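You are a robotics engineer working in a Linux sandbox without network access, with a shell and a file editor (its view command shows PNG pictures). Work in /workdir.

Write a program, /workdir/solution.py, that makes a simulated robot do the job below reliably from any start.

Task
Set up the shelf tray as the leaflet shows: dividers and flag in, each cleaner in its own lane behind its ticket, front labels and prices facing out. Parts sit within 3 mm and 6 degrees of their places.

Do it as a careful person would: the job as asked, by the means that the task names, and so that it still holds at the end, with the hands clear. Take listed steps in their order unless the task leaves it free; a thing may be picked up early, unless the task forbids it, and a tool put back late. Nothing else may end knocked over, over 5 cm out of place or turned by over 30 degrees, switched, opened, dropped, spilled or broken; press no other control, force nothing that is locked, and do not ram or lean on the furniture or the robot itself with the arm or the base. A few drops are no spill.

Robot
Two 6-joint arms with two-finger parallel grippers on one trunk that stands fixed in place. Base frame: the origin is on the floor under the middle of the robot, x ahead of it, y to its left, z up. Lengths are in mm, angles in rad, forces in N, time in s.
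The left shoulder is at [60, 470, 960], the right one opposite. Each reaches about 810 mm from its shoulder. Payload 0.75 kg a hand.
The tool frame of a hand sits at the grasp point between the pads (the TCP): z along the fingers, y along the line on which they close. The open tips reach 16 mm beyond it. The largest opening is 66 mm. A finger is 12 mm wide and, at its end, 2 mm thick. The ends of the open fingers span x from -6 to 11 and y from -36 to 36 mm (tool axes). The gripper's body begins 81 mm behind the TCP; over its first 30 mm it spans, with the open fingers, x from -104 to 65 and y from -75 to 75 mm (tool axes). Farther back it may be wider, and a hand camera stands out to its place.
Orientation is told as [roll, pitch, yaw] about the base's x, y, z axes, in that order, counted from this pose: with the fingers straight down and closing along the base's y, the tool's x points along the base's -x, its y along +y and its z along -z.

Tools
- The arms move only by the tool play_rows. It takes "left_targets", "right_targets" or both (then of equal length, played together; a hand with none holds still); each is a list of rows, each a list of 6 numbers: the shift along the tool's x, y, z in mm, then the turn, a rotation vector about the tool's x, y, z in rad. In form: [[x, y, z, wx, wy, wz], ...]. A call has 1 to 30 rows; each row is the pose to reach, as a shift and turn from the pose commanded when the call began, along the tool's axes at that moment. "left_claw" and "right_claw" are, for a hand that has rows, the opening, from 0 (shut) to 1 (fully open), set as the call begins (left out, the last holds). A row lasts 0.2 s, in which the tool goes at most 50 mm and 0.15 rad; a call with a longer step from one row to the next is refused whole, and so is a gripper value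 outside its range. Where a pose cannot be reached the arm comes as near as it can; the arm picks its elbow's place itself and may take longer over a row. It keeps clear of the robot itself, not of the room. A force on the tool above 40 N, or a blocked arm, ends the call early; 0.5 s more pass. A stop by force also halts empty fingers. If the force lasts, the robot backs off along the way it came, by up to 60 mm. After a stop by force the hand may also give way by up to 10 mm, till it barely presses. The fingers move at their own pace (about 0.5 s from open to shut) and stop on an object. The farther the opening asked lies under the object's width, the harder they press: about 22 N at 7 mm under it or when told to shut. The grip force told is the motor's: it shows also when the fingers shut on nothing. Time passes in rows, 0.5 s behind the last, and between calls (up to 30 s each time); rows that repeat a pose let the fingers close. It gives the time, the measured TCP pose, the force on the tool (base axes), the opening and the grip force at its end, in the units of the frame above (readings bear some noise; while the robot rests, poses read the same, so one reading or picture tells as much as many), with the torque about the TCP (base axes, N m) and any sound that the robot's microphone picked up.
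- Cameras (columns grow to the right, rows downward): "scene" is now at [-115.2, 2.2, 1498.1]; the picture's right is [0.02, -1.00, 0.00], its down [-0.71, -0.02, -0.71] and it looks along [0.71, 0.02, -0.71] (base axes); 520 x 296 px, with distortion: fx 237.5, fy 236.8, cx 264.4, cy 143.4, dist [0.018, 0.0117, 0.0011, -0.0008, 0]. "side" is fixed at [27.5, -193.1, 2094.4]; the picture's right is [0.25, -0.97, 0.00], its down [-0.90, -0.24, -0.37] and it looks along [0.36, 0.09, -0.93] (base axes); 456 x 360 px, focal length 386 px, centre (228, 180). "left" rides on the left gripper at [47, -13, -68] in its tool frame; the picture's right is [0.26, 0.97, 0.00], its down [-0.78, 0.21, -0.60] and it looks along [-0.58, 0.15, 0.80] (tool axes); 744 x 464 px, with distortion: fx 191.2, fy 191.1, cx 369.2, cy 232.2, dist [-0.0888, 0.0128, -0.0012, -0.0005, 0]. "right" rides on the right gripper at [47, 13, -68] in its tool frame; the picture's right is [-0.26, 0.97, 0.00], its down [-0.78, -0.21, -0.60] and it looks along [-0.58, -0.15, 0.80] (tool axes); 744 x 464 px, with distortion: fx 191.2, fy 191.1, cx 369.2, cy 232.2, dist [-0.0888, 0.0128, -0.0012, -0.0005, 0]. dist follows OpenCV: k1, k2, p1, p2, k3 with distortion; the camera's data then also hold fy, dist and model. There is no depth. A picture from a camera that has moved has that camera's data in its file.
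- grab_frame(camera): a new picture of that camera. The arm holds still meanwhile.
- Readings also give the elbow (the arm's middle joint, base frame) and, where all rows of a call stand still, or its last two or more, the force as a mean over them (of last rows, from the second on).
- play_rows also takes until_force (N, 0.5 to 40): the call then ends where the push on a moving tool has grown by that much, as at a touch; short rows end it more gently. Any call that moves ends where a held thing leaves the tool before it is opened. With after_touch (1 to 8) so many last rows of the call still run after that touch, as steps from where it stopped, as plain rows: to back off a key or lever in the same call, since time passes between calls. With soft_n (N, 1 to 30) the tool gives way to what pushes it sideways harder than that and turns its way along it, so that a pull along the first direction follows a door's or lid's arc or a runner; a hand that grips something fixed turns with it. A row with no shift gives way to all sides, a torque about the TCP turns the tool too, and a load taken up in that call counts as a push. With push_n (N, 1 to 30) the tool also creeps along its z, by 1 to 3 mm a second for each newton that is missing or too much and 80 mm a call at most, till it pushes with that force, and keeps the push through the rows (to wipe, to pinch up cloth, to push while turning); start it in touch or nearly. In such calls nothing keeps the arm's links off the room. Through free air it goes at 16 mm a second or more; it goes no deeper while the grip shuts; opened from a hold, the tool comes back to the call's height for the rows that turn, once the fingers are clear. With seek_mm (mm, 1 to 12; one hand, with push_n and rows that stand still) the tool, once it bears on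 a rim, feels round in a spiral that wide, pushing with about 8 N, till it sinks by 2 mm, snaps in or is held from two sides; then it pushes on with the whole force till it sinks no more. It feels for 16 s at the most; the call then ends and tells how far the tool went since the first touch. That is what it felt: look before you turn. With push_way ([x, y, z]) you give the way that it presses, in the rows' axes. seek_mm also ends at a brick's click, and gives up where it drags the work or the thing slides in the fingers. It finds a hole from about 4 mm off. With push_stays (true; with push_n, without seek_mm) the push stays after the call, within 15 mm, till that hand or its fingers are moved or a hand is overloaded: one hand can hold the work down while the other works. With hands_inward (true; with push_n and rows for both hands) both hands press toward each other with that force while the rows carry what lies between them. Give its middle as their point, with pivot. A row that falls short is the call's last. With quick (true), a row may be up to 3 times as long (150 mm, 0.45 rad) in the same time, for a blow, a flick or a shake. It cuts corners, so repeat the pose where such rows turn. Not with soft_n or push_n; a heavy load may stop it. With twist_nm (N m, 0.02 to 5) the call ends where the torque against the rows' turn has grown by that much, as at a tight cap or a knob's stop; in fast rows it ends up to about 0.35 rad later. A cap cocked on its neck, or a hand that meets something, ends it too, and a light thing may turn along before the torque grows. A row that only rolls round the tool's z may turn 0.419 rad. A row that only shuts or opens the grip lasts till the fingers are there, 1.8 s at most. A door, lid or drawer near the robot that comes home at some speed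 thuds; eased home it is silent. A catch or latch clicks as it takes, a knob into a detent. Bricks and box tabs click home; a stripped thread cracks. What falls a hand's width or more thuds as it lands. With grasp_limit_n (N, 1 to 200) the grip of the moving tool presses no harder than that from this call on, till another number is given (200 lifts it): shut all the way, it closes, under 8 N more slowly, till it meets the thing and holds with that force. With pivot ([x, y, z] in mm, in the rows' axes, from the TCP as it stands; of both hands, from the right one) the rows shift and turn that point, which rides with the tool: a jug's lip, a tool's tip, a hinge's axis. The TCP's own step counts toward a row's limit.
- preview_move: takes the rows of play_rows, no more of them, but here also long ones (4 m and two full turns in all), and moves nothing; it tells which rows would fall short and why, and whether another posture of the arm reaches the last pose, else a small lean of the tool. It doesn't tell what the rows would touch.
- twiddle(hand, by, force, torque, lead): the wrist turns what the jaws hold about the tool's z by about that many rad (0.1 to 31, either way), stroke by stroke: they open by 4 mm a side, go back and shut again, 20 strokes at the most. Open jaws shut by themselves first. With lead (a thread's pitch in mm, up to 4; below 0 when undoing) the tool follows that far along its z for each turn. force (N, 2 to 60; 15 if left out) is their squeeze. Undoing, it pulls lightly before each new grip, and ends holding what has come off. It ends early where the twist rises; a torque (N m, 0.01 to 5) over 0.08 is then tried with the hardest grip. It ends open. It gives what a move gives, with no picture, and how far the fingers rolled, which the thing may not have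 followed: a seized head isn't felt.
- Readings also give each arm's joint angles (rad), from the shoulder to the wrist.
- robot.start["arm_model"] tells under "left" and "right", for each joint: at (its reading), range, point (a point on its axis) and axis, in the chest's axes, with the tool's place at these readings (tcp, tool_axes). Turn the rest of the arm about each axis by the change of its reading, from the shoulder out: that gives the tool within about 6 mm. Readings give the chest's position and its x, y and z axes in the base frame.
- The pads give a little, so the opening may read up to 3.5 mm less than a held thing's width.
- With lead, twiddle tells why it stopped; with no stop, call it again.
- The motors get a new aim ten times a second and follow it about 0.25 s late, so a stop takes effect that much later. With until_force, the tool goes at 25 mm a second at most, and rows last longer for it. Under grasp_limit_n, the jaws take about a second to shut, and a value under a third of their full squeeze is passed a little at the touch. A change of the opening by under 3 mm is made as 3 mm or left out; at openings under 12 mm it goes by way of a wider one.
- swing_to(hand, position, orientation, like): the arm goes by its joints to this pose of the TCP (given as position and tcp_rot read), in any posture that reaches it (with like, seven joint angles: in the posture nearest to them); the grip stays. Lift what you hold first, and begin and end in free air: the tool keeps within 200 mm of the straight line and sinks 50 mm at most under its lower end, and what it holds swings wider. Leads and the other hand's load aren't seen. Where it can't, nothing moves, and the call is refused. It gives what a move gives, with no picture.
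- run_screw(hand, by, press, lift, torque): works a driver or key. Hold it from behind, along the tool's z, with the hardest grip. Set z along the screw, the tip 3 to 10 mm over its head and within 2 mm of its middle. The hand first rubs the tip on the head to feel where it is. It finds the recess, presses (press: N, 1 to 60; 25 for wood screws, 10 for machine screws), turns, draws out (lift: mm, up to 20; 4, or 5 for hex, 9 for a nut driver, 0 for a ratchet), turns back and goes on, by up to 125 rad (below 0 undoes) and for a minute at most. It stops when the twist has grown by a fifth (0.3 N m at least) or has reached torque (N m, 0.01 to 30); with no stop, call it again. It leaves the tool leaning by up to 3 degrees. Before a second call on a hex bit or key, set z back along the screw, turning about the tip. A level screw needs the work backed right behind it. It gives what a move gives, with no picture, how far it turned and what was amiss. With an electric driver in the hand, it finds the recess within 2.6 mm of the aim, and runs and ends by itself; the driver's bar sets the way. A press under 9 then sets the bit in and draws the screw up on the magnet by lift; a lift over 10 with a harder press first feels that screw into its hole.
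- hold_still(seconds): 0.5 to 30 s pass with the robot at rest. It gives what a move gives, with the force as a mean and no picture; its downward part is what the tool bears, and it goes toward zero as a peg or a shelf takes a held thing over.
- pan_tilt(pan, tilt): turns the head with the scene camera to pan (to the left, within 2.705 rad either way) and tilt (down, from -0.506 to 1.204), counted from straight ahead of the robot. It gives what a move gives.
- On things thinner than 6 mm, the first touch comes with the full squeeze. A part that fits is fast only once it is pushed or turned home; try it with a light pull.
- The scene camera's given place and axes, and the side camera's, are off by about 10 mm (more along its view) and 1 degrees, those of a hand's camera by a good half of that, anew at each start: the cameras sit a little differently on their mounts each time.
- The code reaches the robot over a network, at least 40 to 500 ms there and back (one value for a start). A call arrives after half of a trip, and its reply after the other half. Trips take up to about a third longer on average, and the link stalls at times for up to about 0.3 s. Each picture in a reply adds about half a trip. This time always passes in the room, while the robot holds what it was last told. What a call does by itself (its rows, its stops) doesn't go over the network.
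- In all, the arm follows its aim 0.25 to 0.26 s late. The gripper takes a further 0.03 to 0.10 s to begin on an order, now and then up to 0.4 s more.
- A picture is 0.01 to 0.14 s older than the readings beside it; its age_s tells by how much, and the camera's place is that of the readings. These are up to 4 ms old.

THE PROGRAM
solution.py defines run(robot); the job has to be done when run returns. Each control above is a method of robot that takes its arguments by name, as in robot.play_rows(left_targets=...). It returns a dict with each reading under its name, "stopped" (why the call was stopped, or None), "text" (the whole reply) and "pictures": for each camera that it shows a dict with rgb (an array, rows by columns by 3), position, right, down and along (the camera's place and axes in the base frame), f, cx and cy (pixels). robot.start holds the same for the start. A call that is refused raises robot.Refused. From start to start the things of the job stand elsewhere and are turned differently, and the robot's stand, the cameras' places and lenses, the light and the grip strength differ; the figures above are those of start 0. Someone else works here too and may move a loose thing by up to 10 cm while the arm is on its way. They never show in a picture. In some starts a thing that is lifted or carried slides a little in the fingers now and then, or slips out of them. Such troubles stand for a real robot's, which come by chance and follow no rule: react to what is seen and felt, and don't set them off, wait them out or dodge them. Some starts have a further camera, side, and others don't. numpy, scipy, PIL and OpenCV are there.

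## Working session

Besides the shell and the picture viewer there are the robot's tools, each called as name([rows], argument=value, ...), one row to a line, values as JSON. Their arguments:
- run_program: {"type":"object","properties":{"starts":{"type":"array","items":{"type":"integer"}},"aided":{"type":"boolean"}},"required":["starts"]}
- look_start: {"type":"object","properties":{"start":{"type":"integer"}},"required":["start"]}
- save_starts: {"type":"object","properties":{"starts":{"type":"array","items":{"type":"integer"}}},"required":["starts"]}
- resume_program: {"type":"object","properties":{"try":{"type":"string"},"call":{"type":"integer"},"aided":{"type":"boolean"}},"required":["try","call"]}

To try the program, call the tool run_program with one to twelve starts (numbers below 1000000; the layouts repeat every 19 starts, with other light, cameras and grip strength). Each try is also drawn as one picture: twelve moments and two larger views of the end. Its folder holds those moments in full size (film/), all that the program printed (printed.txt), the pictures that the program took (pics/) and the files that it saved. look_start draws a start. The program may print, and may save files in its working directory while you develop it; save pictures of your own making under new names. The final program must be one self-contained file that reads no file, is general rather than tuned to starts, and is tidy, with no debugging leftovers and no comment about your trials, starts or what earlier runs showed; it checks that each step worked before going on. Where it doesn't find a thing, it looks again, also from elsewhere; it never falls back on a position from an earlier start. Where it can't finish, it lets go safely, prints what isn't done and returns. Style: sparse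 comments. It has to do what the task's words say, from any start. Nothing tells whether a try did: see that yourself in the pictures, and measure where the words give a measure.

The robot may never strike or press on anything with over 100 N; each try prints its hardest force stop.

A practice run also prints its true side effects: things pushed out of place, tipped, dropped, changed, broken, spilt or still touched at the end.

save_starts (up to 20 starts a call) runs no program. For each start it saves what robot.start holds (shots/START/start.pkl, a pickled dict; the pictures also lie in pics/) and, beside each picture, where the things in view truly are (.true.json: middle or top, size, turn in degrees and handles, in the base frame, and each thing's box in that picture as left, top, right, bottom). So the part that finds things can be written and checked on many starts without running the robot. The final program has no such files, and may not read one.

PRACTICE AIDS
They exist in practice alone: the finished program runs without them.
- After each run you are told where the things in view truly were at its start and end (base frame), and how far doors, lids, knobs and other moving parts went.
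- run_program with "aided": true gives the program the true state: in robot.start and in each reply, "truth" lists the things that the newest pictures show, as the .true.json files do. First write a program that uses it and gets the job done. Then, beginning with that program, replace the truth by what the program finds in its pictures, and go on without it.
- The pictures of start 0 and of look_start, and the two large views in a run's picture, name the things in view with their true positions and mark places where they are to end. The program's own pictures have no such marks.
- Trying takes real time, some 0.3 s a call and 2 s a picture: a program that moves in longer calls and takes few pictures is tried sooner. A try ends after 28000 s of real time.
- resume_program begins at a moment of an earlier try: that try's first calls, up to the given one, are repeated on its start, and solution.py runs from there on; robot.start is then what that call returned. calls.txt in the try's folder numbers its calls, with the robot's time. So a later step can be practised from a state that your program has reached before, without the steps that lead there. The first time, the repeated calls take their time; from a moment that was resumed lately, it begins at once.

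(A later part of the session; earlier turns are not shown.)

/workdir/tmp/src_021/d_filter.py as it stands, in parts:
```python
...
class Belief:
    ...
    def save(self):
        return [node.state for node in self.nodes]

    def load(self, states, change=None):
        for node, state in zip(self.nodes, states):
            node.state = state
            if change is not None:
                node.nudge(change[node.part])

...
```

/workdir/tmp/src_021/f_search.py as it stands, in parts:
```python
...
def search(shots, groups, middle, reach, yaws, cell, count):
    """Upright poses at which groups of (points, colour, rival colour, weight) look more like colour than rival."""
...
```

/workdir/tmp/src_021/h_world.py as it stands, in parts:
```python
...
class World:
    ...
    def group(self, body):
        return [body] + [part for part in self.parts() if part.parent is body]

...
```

View /workdir/runs/021_start966349/film.png

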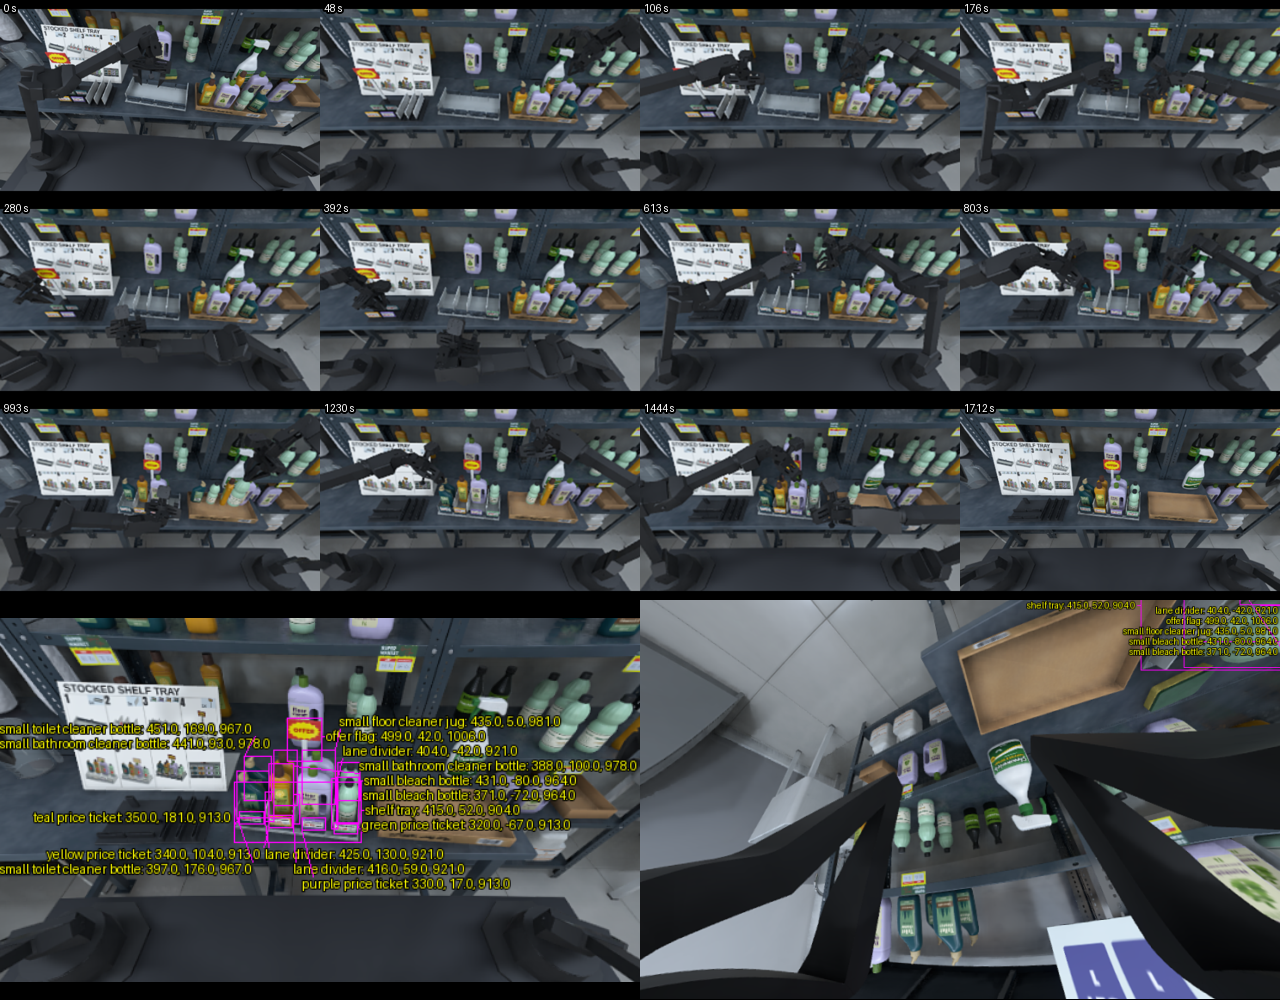

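```bash
cd /workdir && md5sum solution.py && wc -l solution.py && ls runs | grep '^021' && for s in 392438 759134 966349; do echo == $s; cat runs/021_start$s/printed.txt; wc -l runs/021_start$s/calls.txt; grep -n swing_to runs/021_start$s/calls.txt | cut -c1-160; done; cat tmp/pool.txt
```

```text
17372022f6ef7d86bb3ab65480e51519  solution.py
1949 solution.py
021_start102754
021_start128396
021_start132022
021_start172033
021_start177514
021_start214981
021_start3632
021_start372823
021_start392438
021_start47105
021_start759134
021_start966349
== 392438
The tray is set up.
845 runs/021_start392438/calls.txt
1:1 2.2 s swing_to
3:3 9.0 s swing_to
478:478 924.6 s swing_to
== 759134
The tray is set up.
792 runs/021_start759134/calls.txt
1:1 2.3 s swing_to
3:3 9.3 s swing_to
344:344 775.5 s swing_to
== 966349
The tray is set up.
822 runs/021_start966349/calls.txt
1:1 2.1 s swing_to
3:3 9.4 s swing_to
[14575, 77228, 959693, 937365, 180792, 569828, 660891, 873426, 283147, 468876, 781870, 168331, 425872, 176185, 470209, 284947, 262094, 605915, 231298, 946369, 965719, 121561, 197899, 531848, 102754, 392438, 372823, 128396, 3632, 47105, 177514, 172033, 966349, 759134, 132022, 214981, 550764, 953117, 883556, 651801, 327214, 362206, 623314, 735520, 43957, 589202, 917685, 300977, 654582, 223866, 512910, 746289, 42447, 875902, 823341, 968395, 108506, 927256, 794239, 603922, 358747, 93968, 884492, 151098, 673585, 518920, 958740, 433255, 768733, 234626, 496228, 492843, 309272, 235337, 58165, 837041, 350876, 293149, 409800, 22193, 6852, 760594, 881245, 929252, 334737, 325884, 408993, 890021, 48666, 786784, 464217, 622399, 207130, 398554, 173510]
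```

```bash
cd /workdir && sed -n 462,492p runs/021_start392438/calls.txt; echo; sed -n 328,358p runs/021_start759134/calls.txt; ls runs/021_start392438; ls runs/021_start392438/pics | sed -n 1,400p | tr '\n' ' '; echo; ls runs/021_start759134/pics | tr '\n' ' '; grep -n swing_to solution.py
```

```text
462 895.0 s play_rows
463 895.2 s grab_frame
464 895.5 s grab_frame
465 901.1 s play_rows
466 905.9 s play_rows
467 906.1 s grab_frame
468 908.5 s play_rows
469 910.2 s play_rows
470 911.7 s play_rows
471 911.9 s grab_frame
472 914.6 s play_rows
473 916.3 s play_rows
474 918.1 s play_rows
475 919.4 s play_rows
476 921.3 s play_rows
477 923.7 s play_rows
478 924.6 s swing_to
479 925.9 s play_rows
480 928.2 s play_rows
481 931.4 s play_rows
482 931.6 s grab_frame
483 936.6 s play_rows
484 939.8 s play_rows
485 940.0 s grab_frame
486 942.5 s play_rows
487 944.2 s play_rows
488 945.8 s play_rows
489 945.9 s grab_frame
490 948.5 s play_rows
491 950.4 s play_rows
492 952.1 s play_rows

328 739.9 s play_rows
329 742.1 s play_rows
330 744.7 s play_rows
331 745.2 s grab_frame
332 745.9 s grab_frame
333 751.3 s play_rows
334 756.8 s play_rows
335 757.3 s grab_frame
336 760.6 s play_rows
337 762.6 s play_rows
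338 764.4 s play_rows
339 764.9 s grab_frame
340 768.2 s play_rows
341 769.8 s play_rows
342 771.8 s play_rows
343 774.3 s play_rows
344 775.5 s swing_to
345 777.2 s play_rows
346 780.0 s play_rows
347 783.8 s play_rows
348 784.4 s grab_frame
349 790.4 s play_rows
350 790.9 s grab_frame
351 794.0 s play_rows
352 796.1 s play_rows
353 797.9 s play_rows
354 798.3 s grab_frame
355 801.7 s play_rows
356 803.4 s play_rows
357 805.4 s play_rows
358 808.0 s play_rows
calls.txt
film
film.png
pics
printed.txt
solution.py
000_left.json 000_left.png 000_right.json 000_right.png 000_scene.json 000_scene.png 000_side.json 000_side.png 008_scene.json 008_scene.png 010_left.json 010_left.png 013_left.json 013_left.png 016_left.json 016_left.png 021_right.json 021_right.png 024_right.json 024_right.png 026_right.json 026_right.png 029_right.json 029_right.png 031_right.json 031_right.png 037_scene.json 037_scene.png 040_right.json 040_right.png 043_right.json 043_right.png 045_right.json 045_right.png 048_right.json 048_right.png 050_right.json 050_right.png 056_left.json 056_left.png 060_left.json 060_left.png 066_right.json 066_right.png 067_left.json 067_left.png 070_right.json 070_right.png 071_left.json 071_left.png 073_right.json 073_right.png 074_left.json 074_left.png 083_right.json 083_right.png 084_left.json 084_left.png 088_right.json 088_right.png 089_left.json 089_left.png 093_left.json 093_left.png 098_left.json 098_left.png 103_right.json 103_right.png 104_left.json 104_left.png 109_right.json 109_right.png 110_left.json 110_left.png 113_right.json 113_right.png 114_left.json 114_left.png 122_right.json 122_right.png 123_left.json 123_left.png 127_right.json 127_right.png 128_left.json 128_left.png 132_left.json 132_left.png 136_left.json 136_left.png 142_right.json 142_right.png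 143_left.json 143_left.png 146_right.json 146_right.png 147_left.json 147_left.png 150_right.json 150_right.png 151_left.json 151_left.png 158_right.json 158_right.png 159_left.json 159_left.png 164_right.json 164_right.png 165_left.json 165_left.png 171_left.json 171_left.png 176_left.json 176_left.png 181_right.json 181_right.png 182_left.json 182_left.png 187_right.json 187_right.png 188_left.json 188_left.png 190_right.json 190_right.png 191_left.json 191_left.png 198_right.json 198_right.png 199_left.json 199_left.png 204_right.json 204_right.png 205_left.json 205_left.png 208_left.json 208_left.png 212_left.json 212_left.png 219_right.json 219_right.png 220_left.json 220_left.png 223_right.json 223_right.png 224_left.json 224_left.png 226_right.json 226_right.png 228_left.json 228_left.png 234_right.json 234_right.png 235_left.json 235_left.png 239_right.json 239_right.png 240_left.json 240_left.png 245_left.json 245_left.png 249_left.json 249_left.png 254_right.json 254_right.png 255_left.json 255_left.png 259_right.json 259_right.png 260_left.json 260_left.png 262_right.json 262_right.png 263_left.json 263_left.png 268_right.json 268_right.png 269_left.json 269_left.png 274_right.json 274_right.png 275_left.json 275_left.png 279_left.json 279_left.png 283_left.json 283_left.png 289_right.json 289_right.png 290_left.json 290_left.png 293_right.json 293_right.png 294_left.json 294_left.png 296_right.json 296_right.png 297_left.json 297_left.png 302_right.json 302_right.png 303_left.json 303_left.png 308_right.json 308_right.png 309_left.json 309_left.png 312_left.json 312_left.png 316_left.json 316_left.png 321_right.json 321_right.png 322_left.json 322_left.png 326_right.json 326_right.png 327_left.json 327_left.png 329_right.json 329_right.png 330_left.json 330_left.png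 335_right.json 335_right.png 336_left.json 336_left.png 340_right.json 340_right.png 341_left.json 341_left.png 345_left.json 345_left.png 349_left.json 349_left.png 355_right.json 355_right.png 356_left.json 356_left.png 360_right.json 360_right.png 361_left.json 361_left.png 363_right.json 363_right.png 364_left.json 364_left.png 369_right.json 369_right.png 370_left.json 370_left.png 375_right.json 375_right.png 376_left.json 376_left.png 378_left.json 378_left.png 382_left.json 382_left.png 388_right.json 388_right.png 389_left.json 389_left.png 391_right.json 391_right.png 392_left.json 392_left.png 394_right.json 394_right.png 395_left.json 395_left.png 403_right.json 403_right.png 404_left.json 404_left.png 410_right.json 410_right.png 411_left.json 411_left.png 414_right.json 414_right.png 418_right.json 418_right.png 423_left.json 423_left.png 424_right.json 424_right.png 428_left.json 428_left.png 429_right.json 429_right.png 433_left.json 433_left.png 434_right.json 434_right.png 439_left.json 439_left.png 440_right.json 440_right.png 444_left.json 444_left.png 449_left.json 449_left.png 454_right.json 454_right.png 455_left.json 455_left.png 458_right.json 458_right.png 459_left.json 459_left.png 464_right.json 464_right.png 465_left.json 465_left.png 478_right.json 478_right.png 479_left.json 479_left.png 482_left.json 482_left.png 486_left.json 486_left.png 491_right.json 491_right.png 492_left.json 492_left.png 494_right.json 494_right.png 495_left.json 495_left.png 500_right.json 500_right.png 501_left.json 501_left.png 511_right.json 511_right.png 512_left.json 512_left.png 515_right.json 515_right.png 519_right.json 519_right.png 531_right.json 531_right.png 534_right.json 534_right.png 538_right.json 538_right.png 543_left.json 543_left.png 544_right.json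 544_right.png 546_left.json 546_left.png 547_right.json 547_right.png 552_left.json 552_left.png 553_right.json 553_right.png 558_left.json 558_left.png 559_right.json 559_right.png 562_left.json 562_left.png 566_left.json 566_left.png 571_right.json 571_right.png 572_left.json 572_left.png 575_right.json 575_right.png 576_left.json 576_left.png 582_right.json 582_right.png 583_left.json 583_left.png 588_right.json 588_right.png 589_left.json 589_left.png 593_right.json 593_right.png 597_right.json 597_right.png 604_left.json 604_left.png 605_right.json 605_right.png 610_left.json 610_left.png 611_right.json 611_right.png 617_left.json 617_left.png 618_right.json 618_right.png 
000_left.json 000_left.png 000_right.json 000_right.png 000_scene.json 000_scene.png 000_side.json 000_side.png 008_scene.json 008_scene.png 011_left.json 011_left.png 014_left.json 014_left.png 017_left.json 017_left.png 022_right.json 022_right.png 025_right.json 025_right.png 027_right.json 027_right.png 030_right.json 030_right.png 033_right.json 033_right.png 037_left.json 037_left.png 043_left.json 043_left.png 049_right.json 049_right.png 050_left.json 050_left.png 054_right.json 054_right.png 055_left.json 055_left.png 058_right.json 058_right.png 059_left.json 059_left.png 068_right.json 068_right.png 069_left.json 069_left.png 074_right.json 074_right.png 075_left.json 075_left.png 079_left.json 079_left.png 084_left.json 084_left.png 090_right.json 090_right.png 091_left.json 091_left.png 094_right.json 094_right.png 095_left.json 095_left.png 097_right.json 097_right.png 098_left.json 098_left.png 106_right.json 106_right.png 107_left.json 107_left.png 112_right.json 112_right.png 113_left.json 113_left.png 118_left.json 118_left.png 123_left.json 123_left.png 129_right.json 129_right.png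 130_left.json 130_left.png 133_right.json 133_right.png 134_left.json 134_left.png 137_right.json 137_right.png 138_left.json 138_left.png 146_right.json 146_right.png 147_left.json 147_left.png 150_right.json 150_right.png 151_left.json 151_left.png 159_right.json 159_right.png 160_left.json 160_left.png 165_right.json 165_right.png 166_left.json 166_left.png 172_left.json 172_left.png 176_left.json 176_left.png 182_right.json 182_right.png 183_left.json 183_left.png 188_right.json 188_right.png 189_left.json 189_left.png 191_right.json 191_right.png 192_left.json 192_left.png 198_right.json 198_right.png 199_left.json 199_left.png 204_right.json 204_right.png 205_left.json 205_left.png 208_left.json 208_left.png 213_left.json 213_left.png 218_right.json 218_right.png 219_left.json 219_left.png 221_right.json 221_right.png 222_left.json 222_left.png 225_right.json 225_right.png 226_left.json 226_left.png 234_right.json 234_right.png 235_left.json 235_left.png 240_right.json 240_right.png 241_left.json 241_left.png 245_left.json 245_left.png 250_left.json 250_left.png 255_right.json 255_right.png 256_left.json 256_left.png 260_right.json 260_right.png 262_left.json 262_left.png 264_right.json 264_right.png 265_left.json 265_left.png 270_right.json 270_right.png 271_left.json 271_left.png 275_right.json 275_right.png 276_left.json 276_left.png 281_left.json 281_left.png 285_left.json 285_left.png 290_right.json 290_right.png 291_left.json 291_left.png 295_right.json 295_right.png 296_left.json 296_left.png 298_right.json 298_right.png 299_left.json 299_left.png 304_right.json 304_right.png 305_left.json 305_left.png 310_right.json 310_right.png 311_left.json 311_left.png 314_left.json 314_left.png 318_left.json 318_left.png 323_right.json 323_right.png 325_left.json 325_left.png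 327_right.json 327_right.png 328_left.json 328_left.png 330_right.json 330_right.png 331_left.json 331_left.png 337_right.json 337_right.png 338_left.json 338_left.png 343_right.json 343_right.png 344_left.json 344_left.png 349_left.json 349_left.png 353_left.json 353_left.png 359_right.json 359_right.png 360_left.json 360_left.png 363_right.json 363_right.png 364_left.json 364_left.png 366_right.json 366_right.png 367_left.json 367_left.png 372_right.json 372_right.png 373_left.json 373_left.png 379_right.json 379_right.png 380_left.json 380_left.png 383_right.json 383_right.png 387_right.json 387_right.png 397_right.json 397_right.png 399_right.json 399_right.png 403_right.json 403_right.png 408_left.json 408_left.png 409_right.json 409_right.png 414_left.json 414_left.png 415_right.json 415_right.png 419_left.json 419_left.png 420_right.json 420_right.png 425_left.json 425_left.png 426_right.json 426_right.png 432_left.json 432_left.png 436_left.json 436_left.png 441_right.json 441_right.png 442_left.json 442_left.png 445_right.json 445_right.png 446_left.json 446_left.png 452_right.json 452_right.png 453_left.json 453_left.png 461_right.json 461_right.png 462_left.json 462_left.png 464_left.json 464_left.png 468_left.json 468_left.png 473_right.json 473_right.png 474_left.json 474_left.png 476_right.json 476_right.png 477_left.json 477_left.png 482_right.json 482_right.png 483_left.json 483_left.png 493_right.json 493_right.png 494_left.json 494_left.png 498_left.json 498_left.png 503_left.json 503_left.png 511_right.json 511_right.png 512_left.json 512_left.png 516_right.json 516_right.png 517_left.json 517_left.png 521_right.json 521_right.png 522_left.json 522_left.png 530_right.json 530_right.png 531_left.json 531_left.png 534_right.json 534_right.png 538_right.json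 538_right.png 543_left.json 543_left.png 544_right.json 544_right.png 548_left.json 548_left.png 549_right.json 549_right.png 555_left.json 555_left.png 556_right.json 556_right.png 567_left.json 567_left.png 568_right.json 568_right.png 571_right.json 571_right.png 575_right.json 575_right.png 581_left.json 581_left.png 582_right.json 582_right.png 585_left.json 585_left.png 586_right.json 586_right.png 590_left.json 590_left.png 591_right.json 591_right.png 598_left.json 598_left.png 599_right.json 599_right.png 603_left.json 603_left.png 604_right.json 604_right.png 618_left.json 618_left.png 619_right.json 619_right.png 623_right.json 623_right.png 627_right.json 627_right.png 633_left.json 633_left.png 634_right.json 634_right.png 640_left.json 640_left.png 641_right.json 641_right.png 645_left.json 645_left.png 646_right.json 646_right.png 651_left.json 651_left.png 652_right.json 652_right.png 655_left.json 655_left.png 659_left.json 659_left.png 664_right.json 664_right.png 665_left.json 665_left.png 671_right.json 671_right.png 672_left.json 672_left.png 676_right.json 676_right.png 677_left.json 677_left.png 687_right.json 687_right.png 688_left.json 688_left.png 690_right.json 690_right.png 692_right.json 692_right.png 697_right.json 697_right.png 701_right.json 701_right.png 705_right.json 705_right.png 708_right.json 708_right.png 712_right.json 712_right.png 717_left.json 717_left.png 718_right.json 718_right.png 725_left.json 725_left.png 726_right.json 726_right.png 730_left.json 730_left.png 731_right.json 731_right.png 736_left.json 736_left.png 737_right.json 737_right.png 741_left.json 741_left.png 745_left.json 745_left.png 752_right.json 752_right.png 753_left.json 753_left.png 760_right.json 760_right.png 761_left.json 761_left.png 766_right.json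 766_right.png 767_left.json 767_left.png 777_right.json 777_right.png 778_left.json 778_left.png 782_right.json 782_right.png 786_right.json 786_right.png 791_left.json 791_left.png 792_right.json 792_right.png 798_left.json 798_left.png 799_right.json 799_right.png 804_left.json 804_left.png 805_right.json 805_right.png 811_left.json 811_left.png 812_right.json 812_right.png 814_right.json 814_right.png 817_right.json 817_right.png 821_right.json 821_right.png 827_left.json 827_left.png 828_right.json 828_right.png 830_left.json 830_left.png 831_right.json 831_right.png 836_left.json 836_left.png 837_right.json 837_right.png 844_left.json 844_left.png 845_right.json 845_right.png 847_left.json 847_left.png 849_left.json 849_left.png 852_right.json 852_right.png 854_right.json 854_right.png 865:            self.note(self.robot.swing_to(hand=self.side, position=T[:3, 3].tolist(), orientation=orientation.tolist(),
```

```bash
cd /workdir && sed -n 790,935p solution.py; grep -n "swing(" solution.py
```

```text
    def detail(image):
        rest = (image - smooth(image * w, 10, 20) / cover) * (1, 1.5, 1.5) * np.sqrt(w)
        return rest.ravel() / np.sqrt((rest ** 2).sum() + 1e-4 * w.sum())

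    cover, wanted = smooth(w, 10, 20) + 1e-9, tone(smooth(wanted, blur, 1.5 * blur))
    pictures = np.array([detail(tone(shot.read(shot.pixel(P + dz * T[:3, 2]).reshape(A.shape + (2,)))))
                         for dz in range(-4, 5)])
    match = np.zeros(180)
    for k in range(180) if half == 90 else (0, 90):
        match[k] = (pictures @ detail(np.roll(wanted, k, 1))).max()
    return -min(w.sum() / 25, 30) * np.log(1 - np.clip(match, 0, .9) ** 2)


def lead(evidence):
    """By how much the best turn beats all that differ much from it."""
    return evidence.max() - np.roll(evidence, -evidence.argmax())[12:-11].max()


# ---------------------------------------------------------------- arms

OPEN, PINCH, WANDER, SEATED = 66., np.array([3.5, 0, 8]), spread(.8, .25), spread((.3, .3, .1), .4)
DROOP, DRAG = rad([0, 1.21, .95, 2.3, .77, 0]), rad([0, .7, .44, .7, .34, 0])
FINGERS, HAND = {s: Shape(finger_pieces(s)) for s in (-1, 1)}, Shape(hand_pieces())
INSET = 7
FINGER_SKIN, HAND_CORE = {s: shape.skin(9) for s, shape in FINGERS.items()}, Shape(hand_pieces(INSET)).skin(13)
BALLS = np.array([(0, 0, -5, 38), (0, 35, -45, 35), (0, -35, -45, 35), (0, 50, -93, 42), (0, -50, -93, 42),
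                  (45, 0, -85, 35), (-70, 0, -108, 48), (0, 0, -150, 45)], float)


class Stuck(Exception):
    """The job cannot go on."""


class Slipped(Exception):
    """A held thing has left the fingers."""


def reading(reply, side):
    roll, pitch, yaw = reply[side + '_tcp_rot']
    return frame(reply[side + '_position'], turn(2, yaw) @ turn(1, pitch) @ turn(0, roll) @ DOWN)


def finger_skin(gap):
    return np.vstack([P + (0, s * gap / 2, 0) for s, P in FINGER_SKIN.items()])


def strides(T):
    """Length of each step of a path of poses, with a turn counted at 300 mm a radian."""
    D = np.diff(T, axis=-3)
    return np.maximum(norm(D[..., :3, 3]), 212 * np.sqrt((D[..., :3, :3] ** 2).sum((-1, -2))))


class Arm(Node):
    """The true tool frame: the motors' reading with offsets of the joints and the tool, and a wander that fades."""

    def __init__(self, belief, robot, side):
        errors = np.r_[rad([1.3, 1.1, 1.1, 2.5, 1.6, 3]), spread((2, 2, 2.5), .3), WANDER]
        super().__init__(belief, None, np.zeros(18), errors)
        self.robot, self.side, self.held, self.calibrated, self.memo = robot, side, None, False, (None, None, None)
        self.note(robot.start)
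        self.aim, self.bias, self.twin = self.q, np.zeros(6), None
        mount = inv(reading(robot.start, side)) @ told_pose(robot.start['pictures'][side])
        self.camera = Node(belief, self, mount, spread((5, 4.5, 10), .5))

    def note(self, reply):
        self.bow, self.gap = -1 if reply[self.side + '_joint angles'][5] < 0 else 1, reply[self.side + '_finger_gap']
        self.q, self.reply = joints(self.side, reading(reply, self.side), self.bow), reply

    def rest(self):
        """Commands a pose that holds the arm where it is now, so that later rows start from a known one."""
        self.aim, aim = self.q, self.q + self.lag(self.q[None])[0][0]
        T = chain(self.side, aim)[-1]
        R = T[:3, :3] @ DOWN
        orientation = np.arctan2([R[2, 1], -R[2, 0], R[1, 0]], [R[2, 2], norm(R[:2, 0]), R[0, 0]])
        with contextlib.suppress(self.robot.Refused):
            self.note(self.robot.swing_to(hand=self.side, position=T[:3, 3].tolist(), orientation=orientation.tolist(),
                                          like=[float(angle) for angle in self.reply[self.side + '_joint angles']]))
            self.aim = aim

    def offset(self):
        return step(self.state[6:12] + self.state[12:])

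    def tool(self, q):
        return chain(self.side, q + self.state[:6])[-1] @ self.offset()

    def angles(self, T, bow=None):
        return joints(self.side, T @ inv(self.offset()), self.bow if bow is None else bow) - self.state[:6]

    def pose(self):
        if self.memo[0] is not self.state or self.memo[1] is not self.q:
            self.memo = self.state, self.q, self.tool(self.q)
        return self.memo[2]

    def jacobian(self):
        J, own = np.zeros((6, len(self.belief.P))), adjoint(self.pose())
        screws = [adjoint(T)[:, 3 + axis] for T, axis in zip(chain(self.side, self.q + self.state[:6]), AXES)]
        J[:, self.part] = np.hstack([np.transpose(screws), own, own])
        return J

    def nudge(self, x):
        self.state = self.state + x

    def fade(self, travel):
        keep, i = np.exp(-travel / 300), np.arange(self.part.stop - 6, self.part.stop)
        P = self.belief.P
        P[i] *= keep
        P[:, i] *= keep
        P[i, i] += (1 - keep ** 2) * WANDER ** 2
        self.state = self.state * np.r_[np.ones(12), np.full(6, keep)]

    def balls(self, q):
        """Centres and radii of balls that cover the arm and what it holds."""
        frames, own = chain(self.side, q + self.state[:6]), BALLS
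        if self.held:
            own = np.vstack([own, np.c_[put(self.held.state, self.held.balls[:, :3]), self.held.balls[:, 3]]])
        links = [put(frames[k], np.outer(np.linspace(.2, 1, 5), LINKS[k])) for k in (2, 1)]
        return np.concatenate([put(frames[-1], own[:, :3])] + links, -2), np.r_[own[:, 3], np.full(10, 45.)]

    def spacing(self, Q, others):
        """How far the arm in the postures Q is from some sets of balls."""
        centres, radii = self.balls(Q)
        return np.min([(norm(centres[..., None, :] - there) - radii[:, None] - size).min((-1, -2))
                       for there, size in others], 0)

    def fingers(self, parent, T):
        return [Body(None, 'finger', shape, parent, T @ frame((0, s * self.gap / 2, 0)))
                for s, shape in FINGERS.items()]

    def send(self, aims, **options):
        start = inv(chain(self.side, self.aim)[-1])
        options[self.side + '_targets'] = [unstep(start @ T).tolist() for T in chain(self.side, aims)[-1]]
        reply = self.robot.play_rows(**options)
        self.note(reply)
        self.twin.note(reply)
        whole = not reply['stopped'] and not any('out of reach' in key for key in reply)
        self.aim = aims[-1]
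        if not whole:
            self.rest()
        if any(arm.held and arm.gap < .45 * arm.held.width for arm in (self, self.twin)):
            raise Slipped
        return whole

    def grip(self, opening):
        """Moves the fingers, with the joints aimed where their friction holds them best."""
        self.send(np.tile(self.q + self.lag(self.q[None])[0], (3, 1)), **{self.side + '_claw': float(opening) / OPEN})
```

```bash
cd /workdir && python3 - <<'E'
from PIL import Image, ImageDraw
def sheet(run, names, out):
    ims=[]
    for n in names:
        im=Image.open(f'runs/{run}/pics/{n}.png').convert('RGB').resize((496,309))
        ImageDraw.Draw(im).text((5,5),n,fill=(255,0,0))
        ims.append(im)
    W=Image.new('RGB',(496*3,309*((len(ims)+2)//3)))
    for i,im in enumerate(ims): W.paste(im,(496*(i%3),309*(i//3)))
    W.save(out)
sheet('021_start392438',['464_right','465_left','478_right','479_left','482_left','486_left'],'tmp/chk_a.png')
sheet('021_start759134',['337_right','338_left','343_right','344_left','349_left','353_left'],'tmp/chk_b.png')
E
python3 - <<'E'
import json
for r,n in (('021_start392438','478_right'),('021_start392438','482_left'),('021_start759134','349_left')):
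    print(r,n,json.load(open(f'/workdir/runs/{r}/pics/{n}.json')))
E
```

```text
021_start392438 478_right {'position': [140.7, 87.9, 1040.5], 'right': [-0.1005, 0.9717, 0.2138], 'down': [-0.1529, -0.2274, 0.9617], 'along': [0.9831, 0.064, 0.1715], 'f': 191.2, 'cx': 369.2, 'cy': 232.2, 'fy': 191.1, 'dist': [-0.0888, 0.0128, -0.0012, -0.0005, 0], 'model': 'radial', 'age_s': 0.047}
021_start392438 482_left {'position': [368.5, 149.0, 1092.1], 'right': [-0.306, 0.9435, -0.1274], 'down': [-0.001, 0.1334, 0.9911], 'along': [0.952, 0.3034, -0.0399], 'f': 191.2, 'cx': 369.2, 'cy': 232.2, 'fy': 191.1, 'dist': [-0.0888, 0.0128, -0.0012, -0.0005, 0], 'model': 'radial', 'age_s': 0.023}
021_start759134 349_left {'position': [270.3, 518.2, 1038.1], 'right': [-0.1391, 0.9818, -0.129], 'down': [0.1675, 0.1516, 0.9741], 'along': [0.976, 0.1138, -0.1856], 'f': 191.2, 'cx': 369.2, 'cy': 232.2, 'fy': 191.1, 'dist': [-0.0888, 0.0128, -0.0012, -0.0005, 0], 'model': 'radial', 'age_s': 0.029}
```

View /workdir/tmp/chk_a.png

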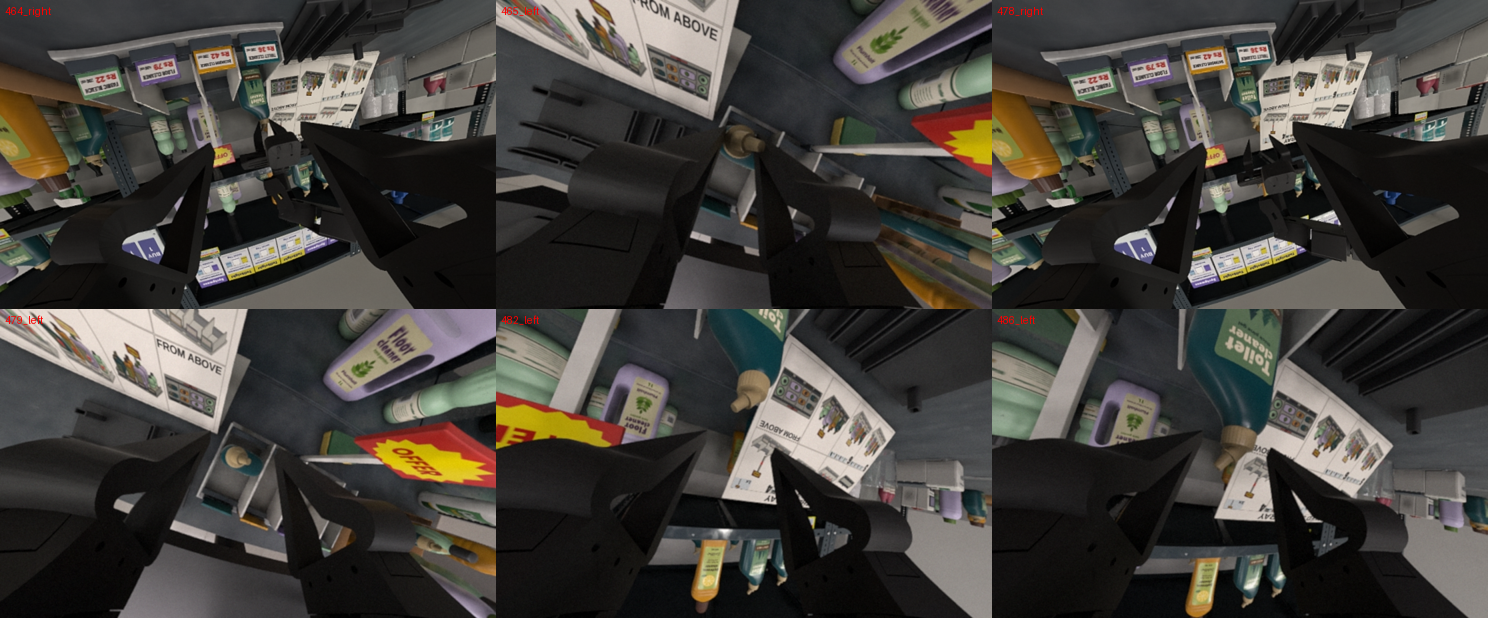

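View /workdir/tmp/chk_b.png

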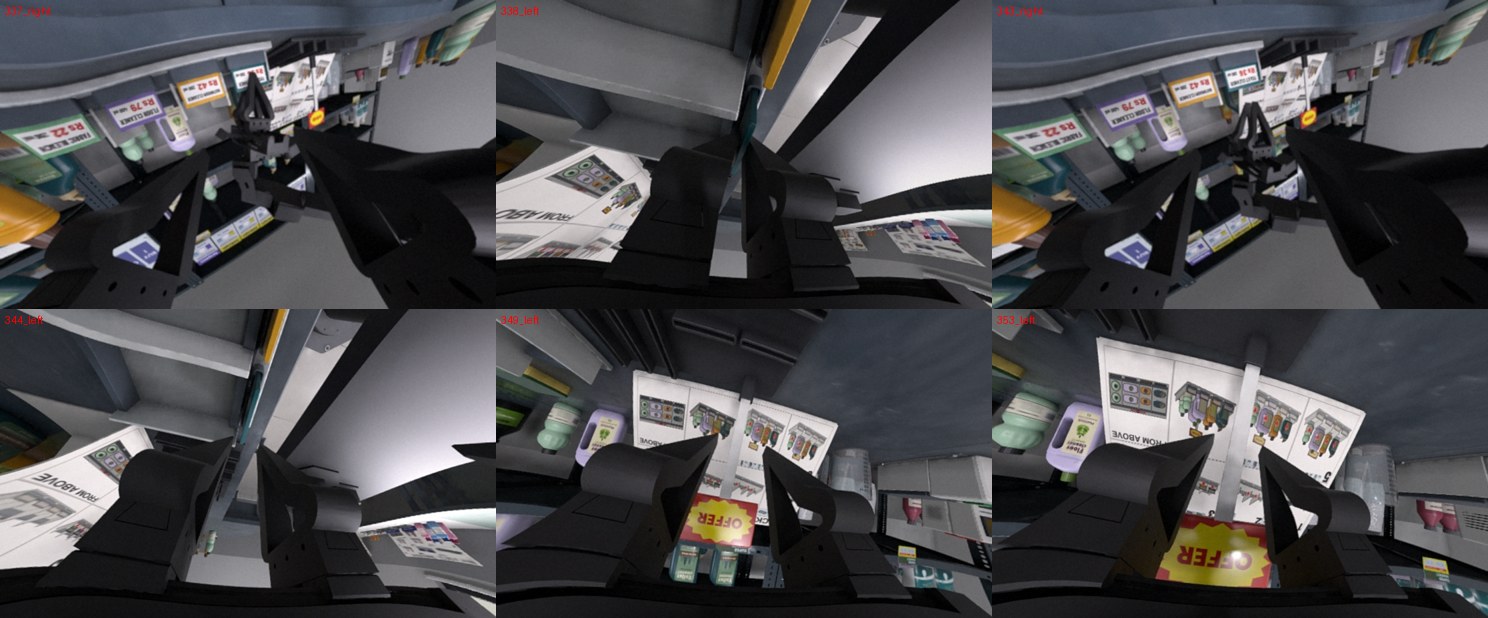

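```bash
cd /workdir && python3 - <<'E'
from PIL import Image, ImageDraw
import glob, os
def sheet(run, call, out):
    calls=[l.split() for l in open(f'runs/{run}/calls.txt')]
    grabs=[int(c[0]) for c in calls if c[-1]=='grab_frame']
    pics=sorted(os.path.basename(p)[:-4] for p in glob.glob(f'runs/{run}/pics/*.png') if not os.path.basename(p).startswith('000'))
    print(run,len(grabs),len(pics))
    k=sum(g<call for g in grabs)
    names=list(zip(grabs,pics))[k-4:k+5]
    print(names)
    ims=[]
    for g,n in names:
        im=Image.open(f'runs/{run}/pics/{n}.png').convert('RGB').resize((496,309))
        ImageDraw.Draw(im).text((5,5),f'call {g} {n}',fill=(255,0,0))
        ims.append(im)
    W=Image.new('RGB',(496*3,309*((len(ims)+2)//3)))
    for i,im in enumerate(ims): W.paste(im,(496*(i%3),309*(i//3)))
    W.save(out)
sheet('021_start392438',478,'tmp/chk_c.png')
sheet('021_start759134',344,'tmp/chk_d.png')
E
```

```text
021_start392438 283 283
[(463, '511_right'), (464, '512_left'), (467, '515_right'), (471, '519_right'), (482, '531_right'), (485, '534_right'), (489, '538_right'), (494, '543_left'), (495, '544_right')]
021_start759134 258 258
[(331, '379_right'), (332, '380_left'), (335, '383_right'), (339, '387_right'), (348, '397_right'), (350, '399_right'), (354, '403_right'), (359, '408_left'), (360, '409_right')]
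```

View /workdir/tmp/chk_c.png

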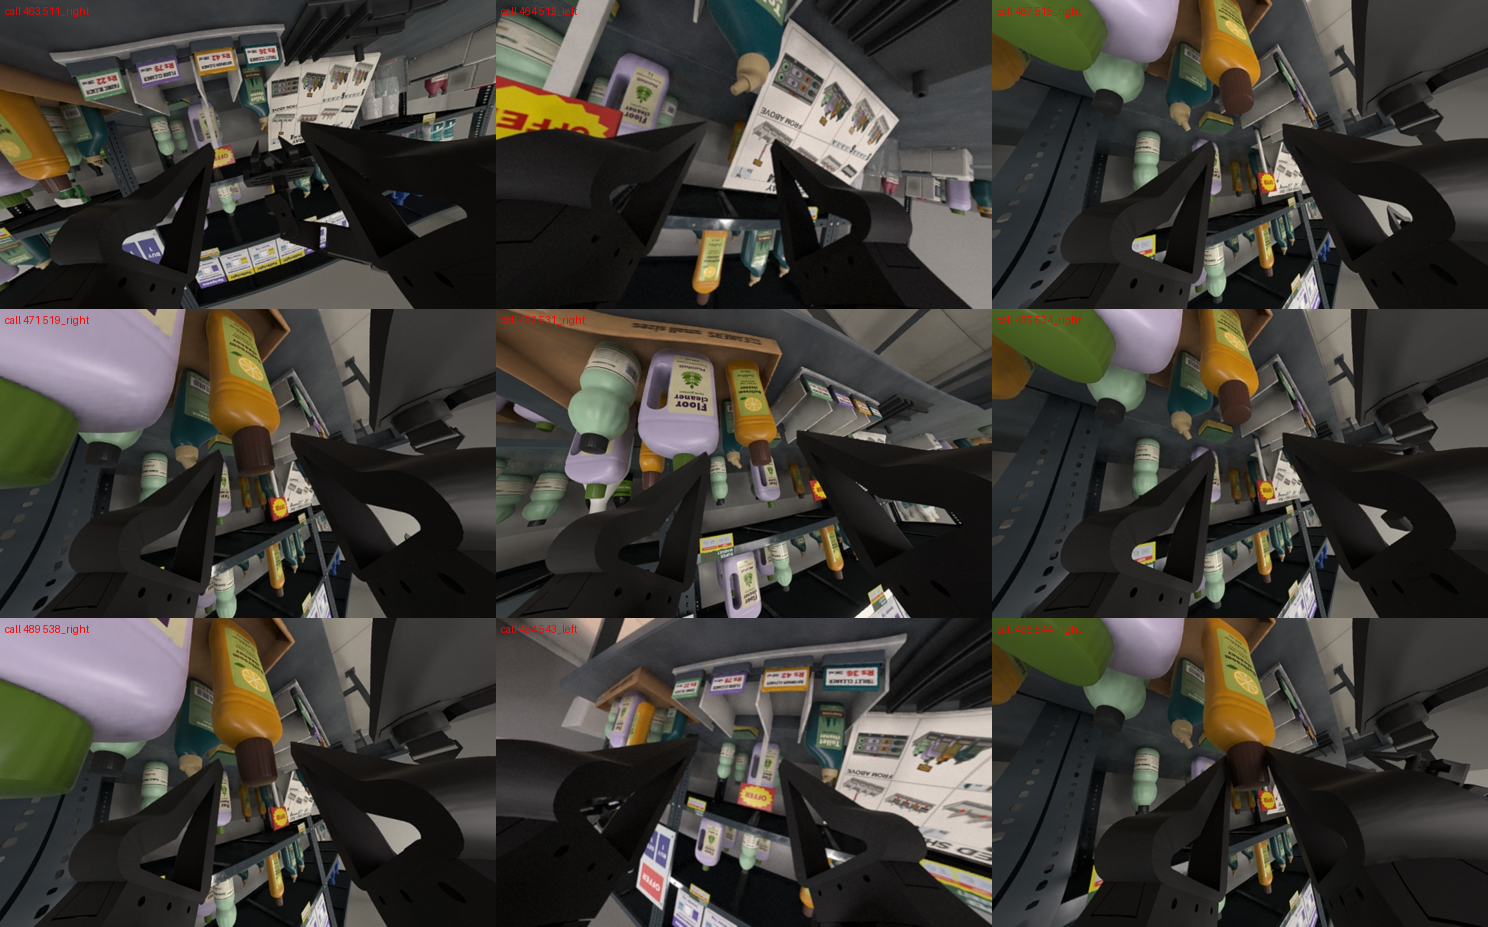

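View /workdir/tmp/chk_d.png

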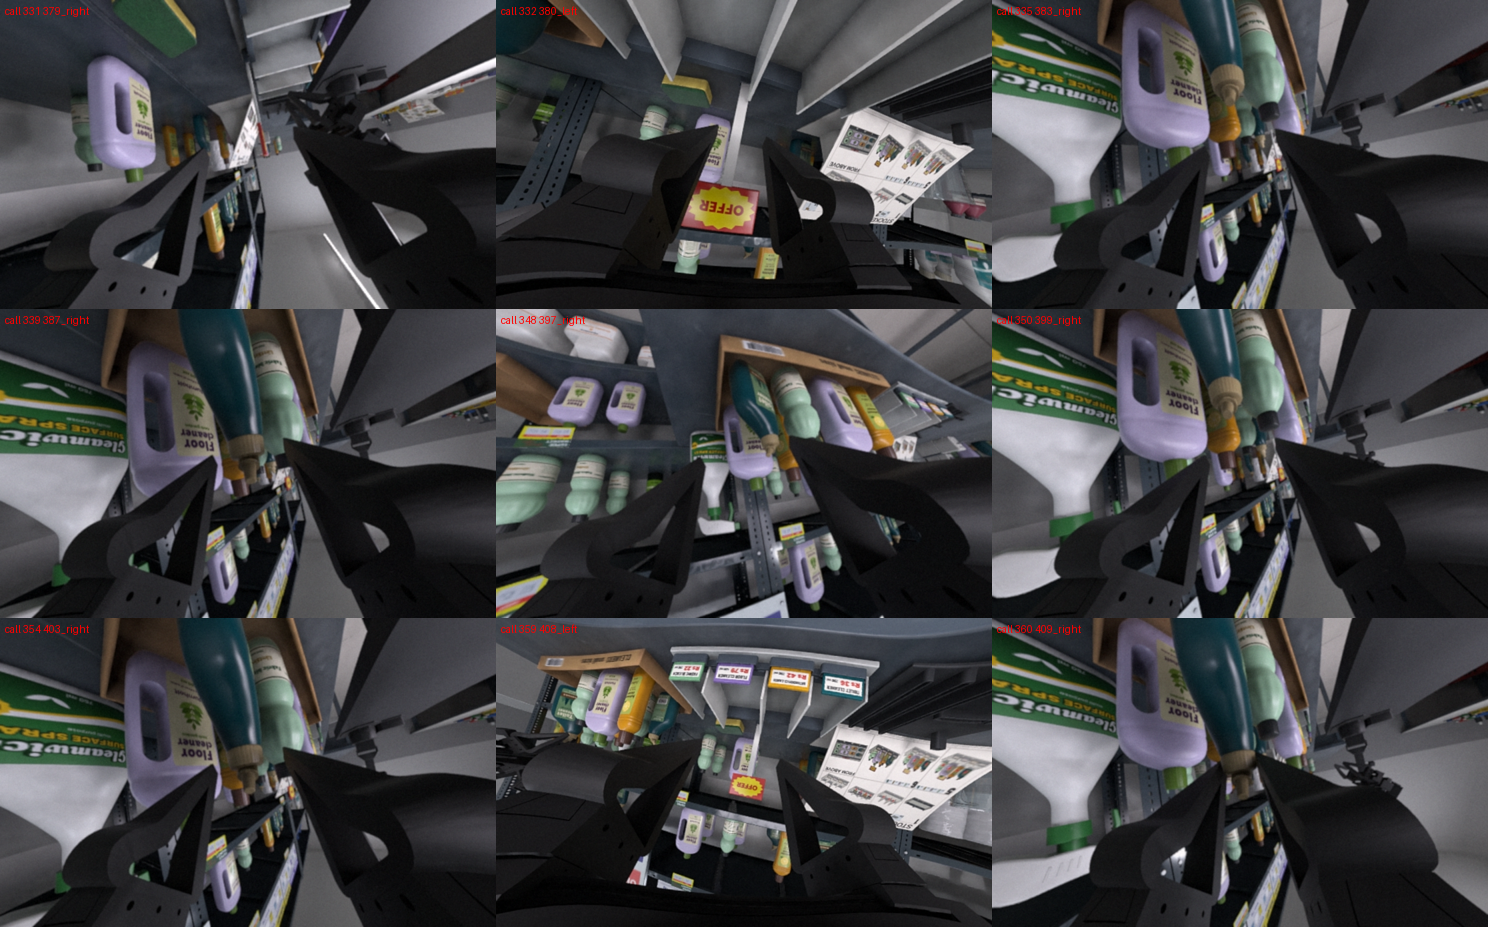

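```bash
cd /workdir && python3 - <<'E'
import json,glob,re
pool=json.load(open('tmp/pool.txt'))
used={int(re.search(r'start(\d+)',p).group(1)) for p in glob.glob('runs/*start*')}
done={int(re.search(r'start(\d+)',p).group(1))%19 for p in glob.glob('runs/021_start*')}
print(sorted(done))
nxt=[550764, 953117, 883556, 651801, 327214, 362206, 623314, 735520, 43957, 589202, 917685, 300977]
print([(s,s%19,s in used) for s in nxt], sorted(set(range(19))-done-{s%19 for s in nxt}))
E
head -c 1500 tmp/e021.txt; cat dev/sc.py
```

```text
[2, 3, 4, 5, 7, 8, 9, 10, 12, 13, 15, 16]
[(550764, 11, False), (953117, 1, False), (883556, 18, False), (651801, 6, False), (327214, 15, False), (362206, 9, False), (623314, 0, False), (735520, 11, False), (43957, 10, False), (589202, 12, False), (917685, 4, False), (300977, 17, False)] [14]
102754: 450 142 -90; 449 221 -90 450 149 -90 450 47 -90; 369 263 -90 369 185 -90 370 98 -90 370 12 -90; 531 142 -90; 468 185 -90 474 98 -90 480 13 -91 471 264 -90 416 263 -90 420 12 -89 415 185 -90
392438: 428 52 -93; 432 131 -93 428 59 -93 423 -43 -93; 354 177 -93 350 99 -93 346 12 -93 341 -72 -93; 510 47 -93; 451 94 -93 450 7 -92 453 -79 -93 456 171 -93 401 176 -93 392 -76 -92 396 97 -92
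372823: 435 37 -88; 433 116 -88 436 45 -88 439 -57 -88; 350 156 -88 353 78 -88 356 -9 -88 359 -95 -88; 517 40 -88; 455 82 -88 460 -5 -88 470 -91 -88 451 159 -88 395 158 -88 410 -93 -89 399 79 -88
128396: 453 59 -87; 449 138 -87 453 67 -87 457 -34 -87; 367 176 -87 371 98 -87 375 11 -87 379 -74 -87; 534 63 -88; 471 104 -88 479 16 -87 489 -68 -88 468 182 -87 413 179 -87 429 -71 -87 415 100 -88
3632: 471 -22 -94; 477 57 -94 472 -15 -94 465 -116 -94; 399 105 -94 394 26 -94 388 -60 -94 383 -145 -94; 553 -28 -94; 495 19 -94 491 -68 -94 494 -153 -98 501 97 -93 447 101 -94 434 -149 -94 440 24 -96
47105: 506 40 -83; 497 118 -83 505 47 -83 518 -54 -83; 411 151 -83 421 73 -83 431 -13 -83 441 -97 -83; 586 50 -83; 520 86 -83 536 0 -82 552 -84 -84 513 163 -83 458 157 -83 492 -92 -82 467 80 -83
177514: 413 40 -89; 412 119 -89 414 47 -89 415 -54 -89; 331 160 -89 332 81 -89 333 -6 -89 335 -91 -89; 495 41 -89; 433 84 -89 438 -3 -89 445 -88 -90 432 161 -89 377 160 -89 385 -91 -88 378 82 -89
172033: 353 -21 -93; 357 58 -93 354 -14 -93 349 -115 -93; 279 104 -93 275 25 -93 271 -61 -93 267 -146 -93; 435 -25 -93; 3# sc.py < lines "start: tray x y yaw; 3 dividers; 4 tickets; flag; bathB floorB bleachB toilB toilF bleachF bathF" (x y yaw each)
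import sys,numpy as np
L=(121.3,43.2,-43.7,-129.)
N='d1 d2 d3 teal yell purp gree flag bathB flooB bleaB toilB toilF bleaF bathF'.split()
G=np.array([(0,79.2),(0,7.2),(0,-95)]+[(-80.6,y) for y in L]+[(82,0),(20.5,L[1]),(24,L[2]),(30.5,L[3]),(21,L[0]),(-34,L[0]),(-30,L[3]),(-34.5,L[1])])
E=[]
for line in sys.stdin:
    if ':' not in line: continue
    k,r=line.split(':'); X=np.array(r.replace(';',' ').split(),float).reshape(-1,3); t,X=X[0],X[1:]
    a=np.radians(t[2]+90); c=t[:2].copy()
    for it in range(2):
        R=np.array([[np.cos(a),np.sin(a)],[-np.sin(a),np.cos(a)]]); e=(X[:,:2]-c)@R.T-G
        A=[[1.5,0,0],[0,1.5,0],[0,0,60]]; b=[*(1.5*R@(t[:2]-c)),60*(np.radians(t[2]+90)-a)]
        for g,x in zip(G[:7],e[:7]): A+=[[.7,0,-.7*g[1]],[0,.7,.7*g[0]]]; b+=list(.7*x)
        s=np.linalg.lstsq(np.array(A,float),np.array(b),rcond=None)[0]; c=c+R.T@s[:2]; a+=s[2]
    R=np.array([[np.cos(a),np.sin(a)],[-np.sin(a),np.cos(a)]]); e=(X[:,:2]-c)@R.T-G; d=np.linalg.norm(e,axis=1); y=X[:,2]-np.degrees(a)+90; E.append(np.c_[e,y])
    print(k,f'worst {d.max():.1f} mm {np.abs(y).max():.1f} deg',' '.join(f'{n}({x[0]:.1f},{x[1]:.1f};{w:.0f})' for n,x,w in zip(N,e,y) if np.linalg.norm(x)>1.8 or abs(w)>2.5))
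E=np.array(E); print(' '.join(f'{n}({m[0]:.1f},{m[1]:.1f};{m[2]:.1f})' for n,m in zip(N,E.mean(0))))
```

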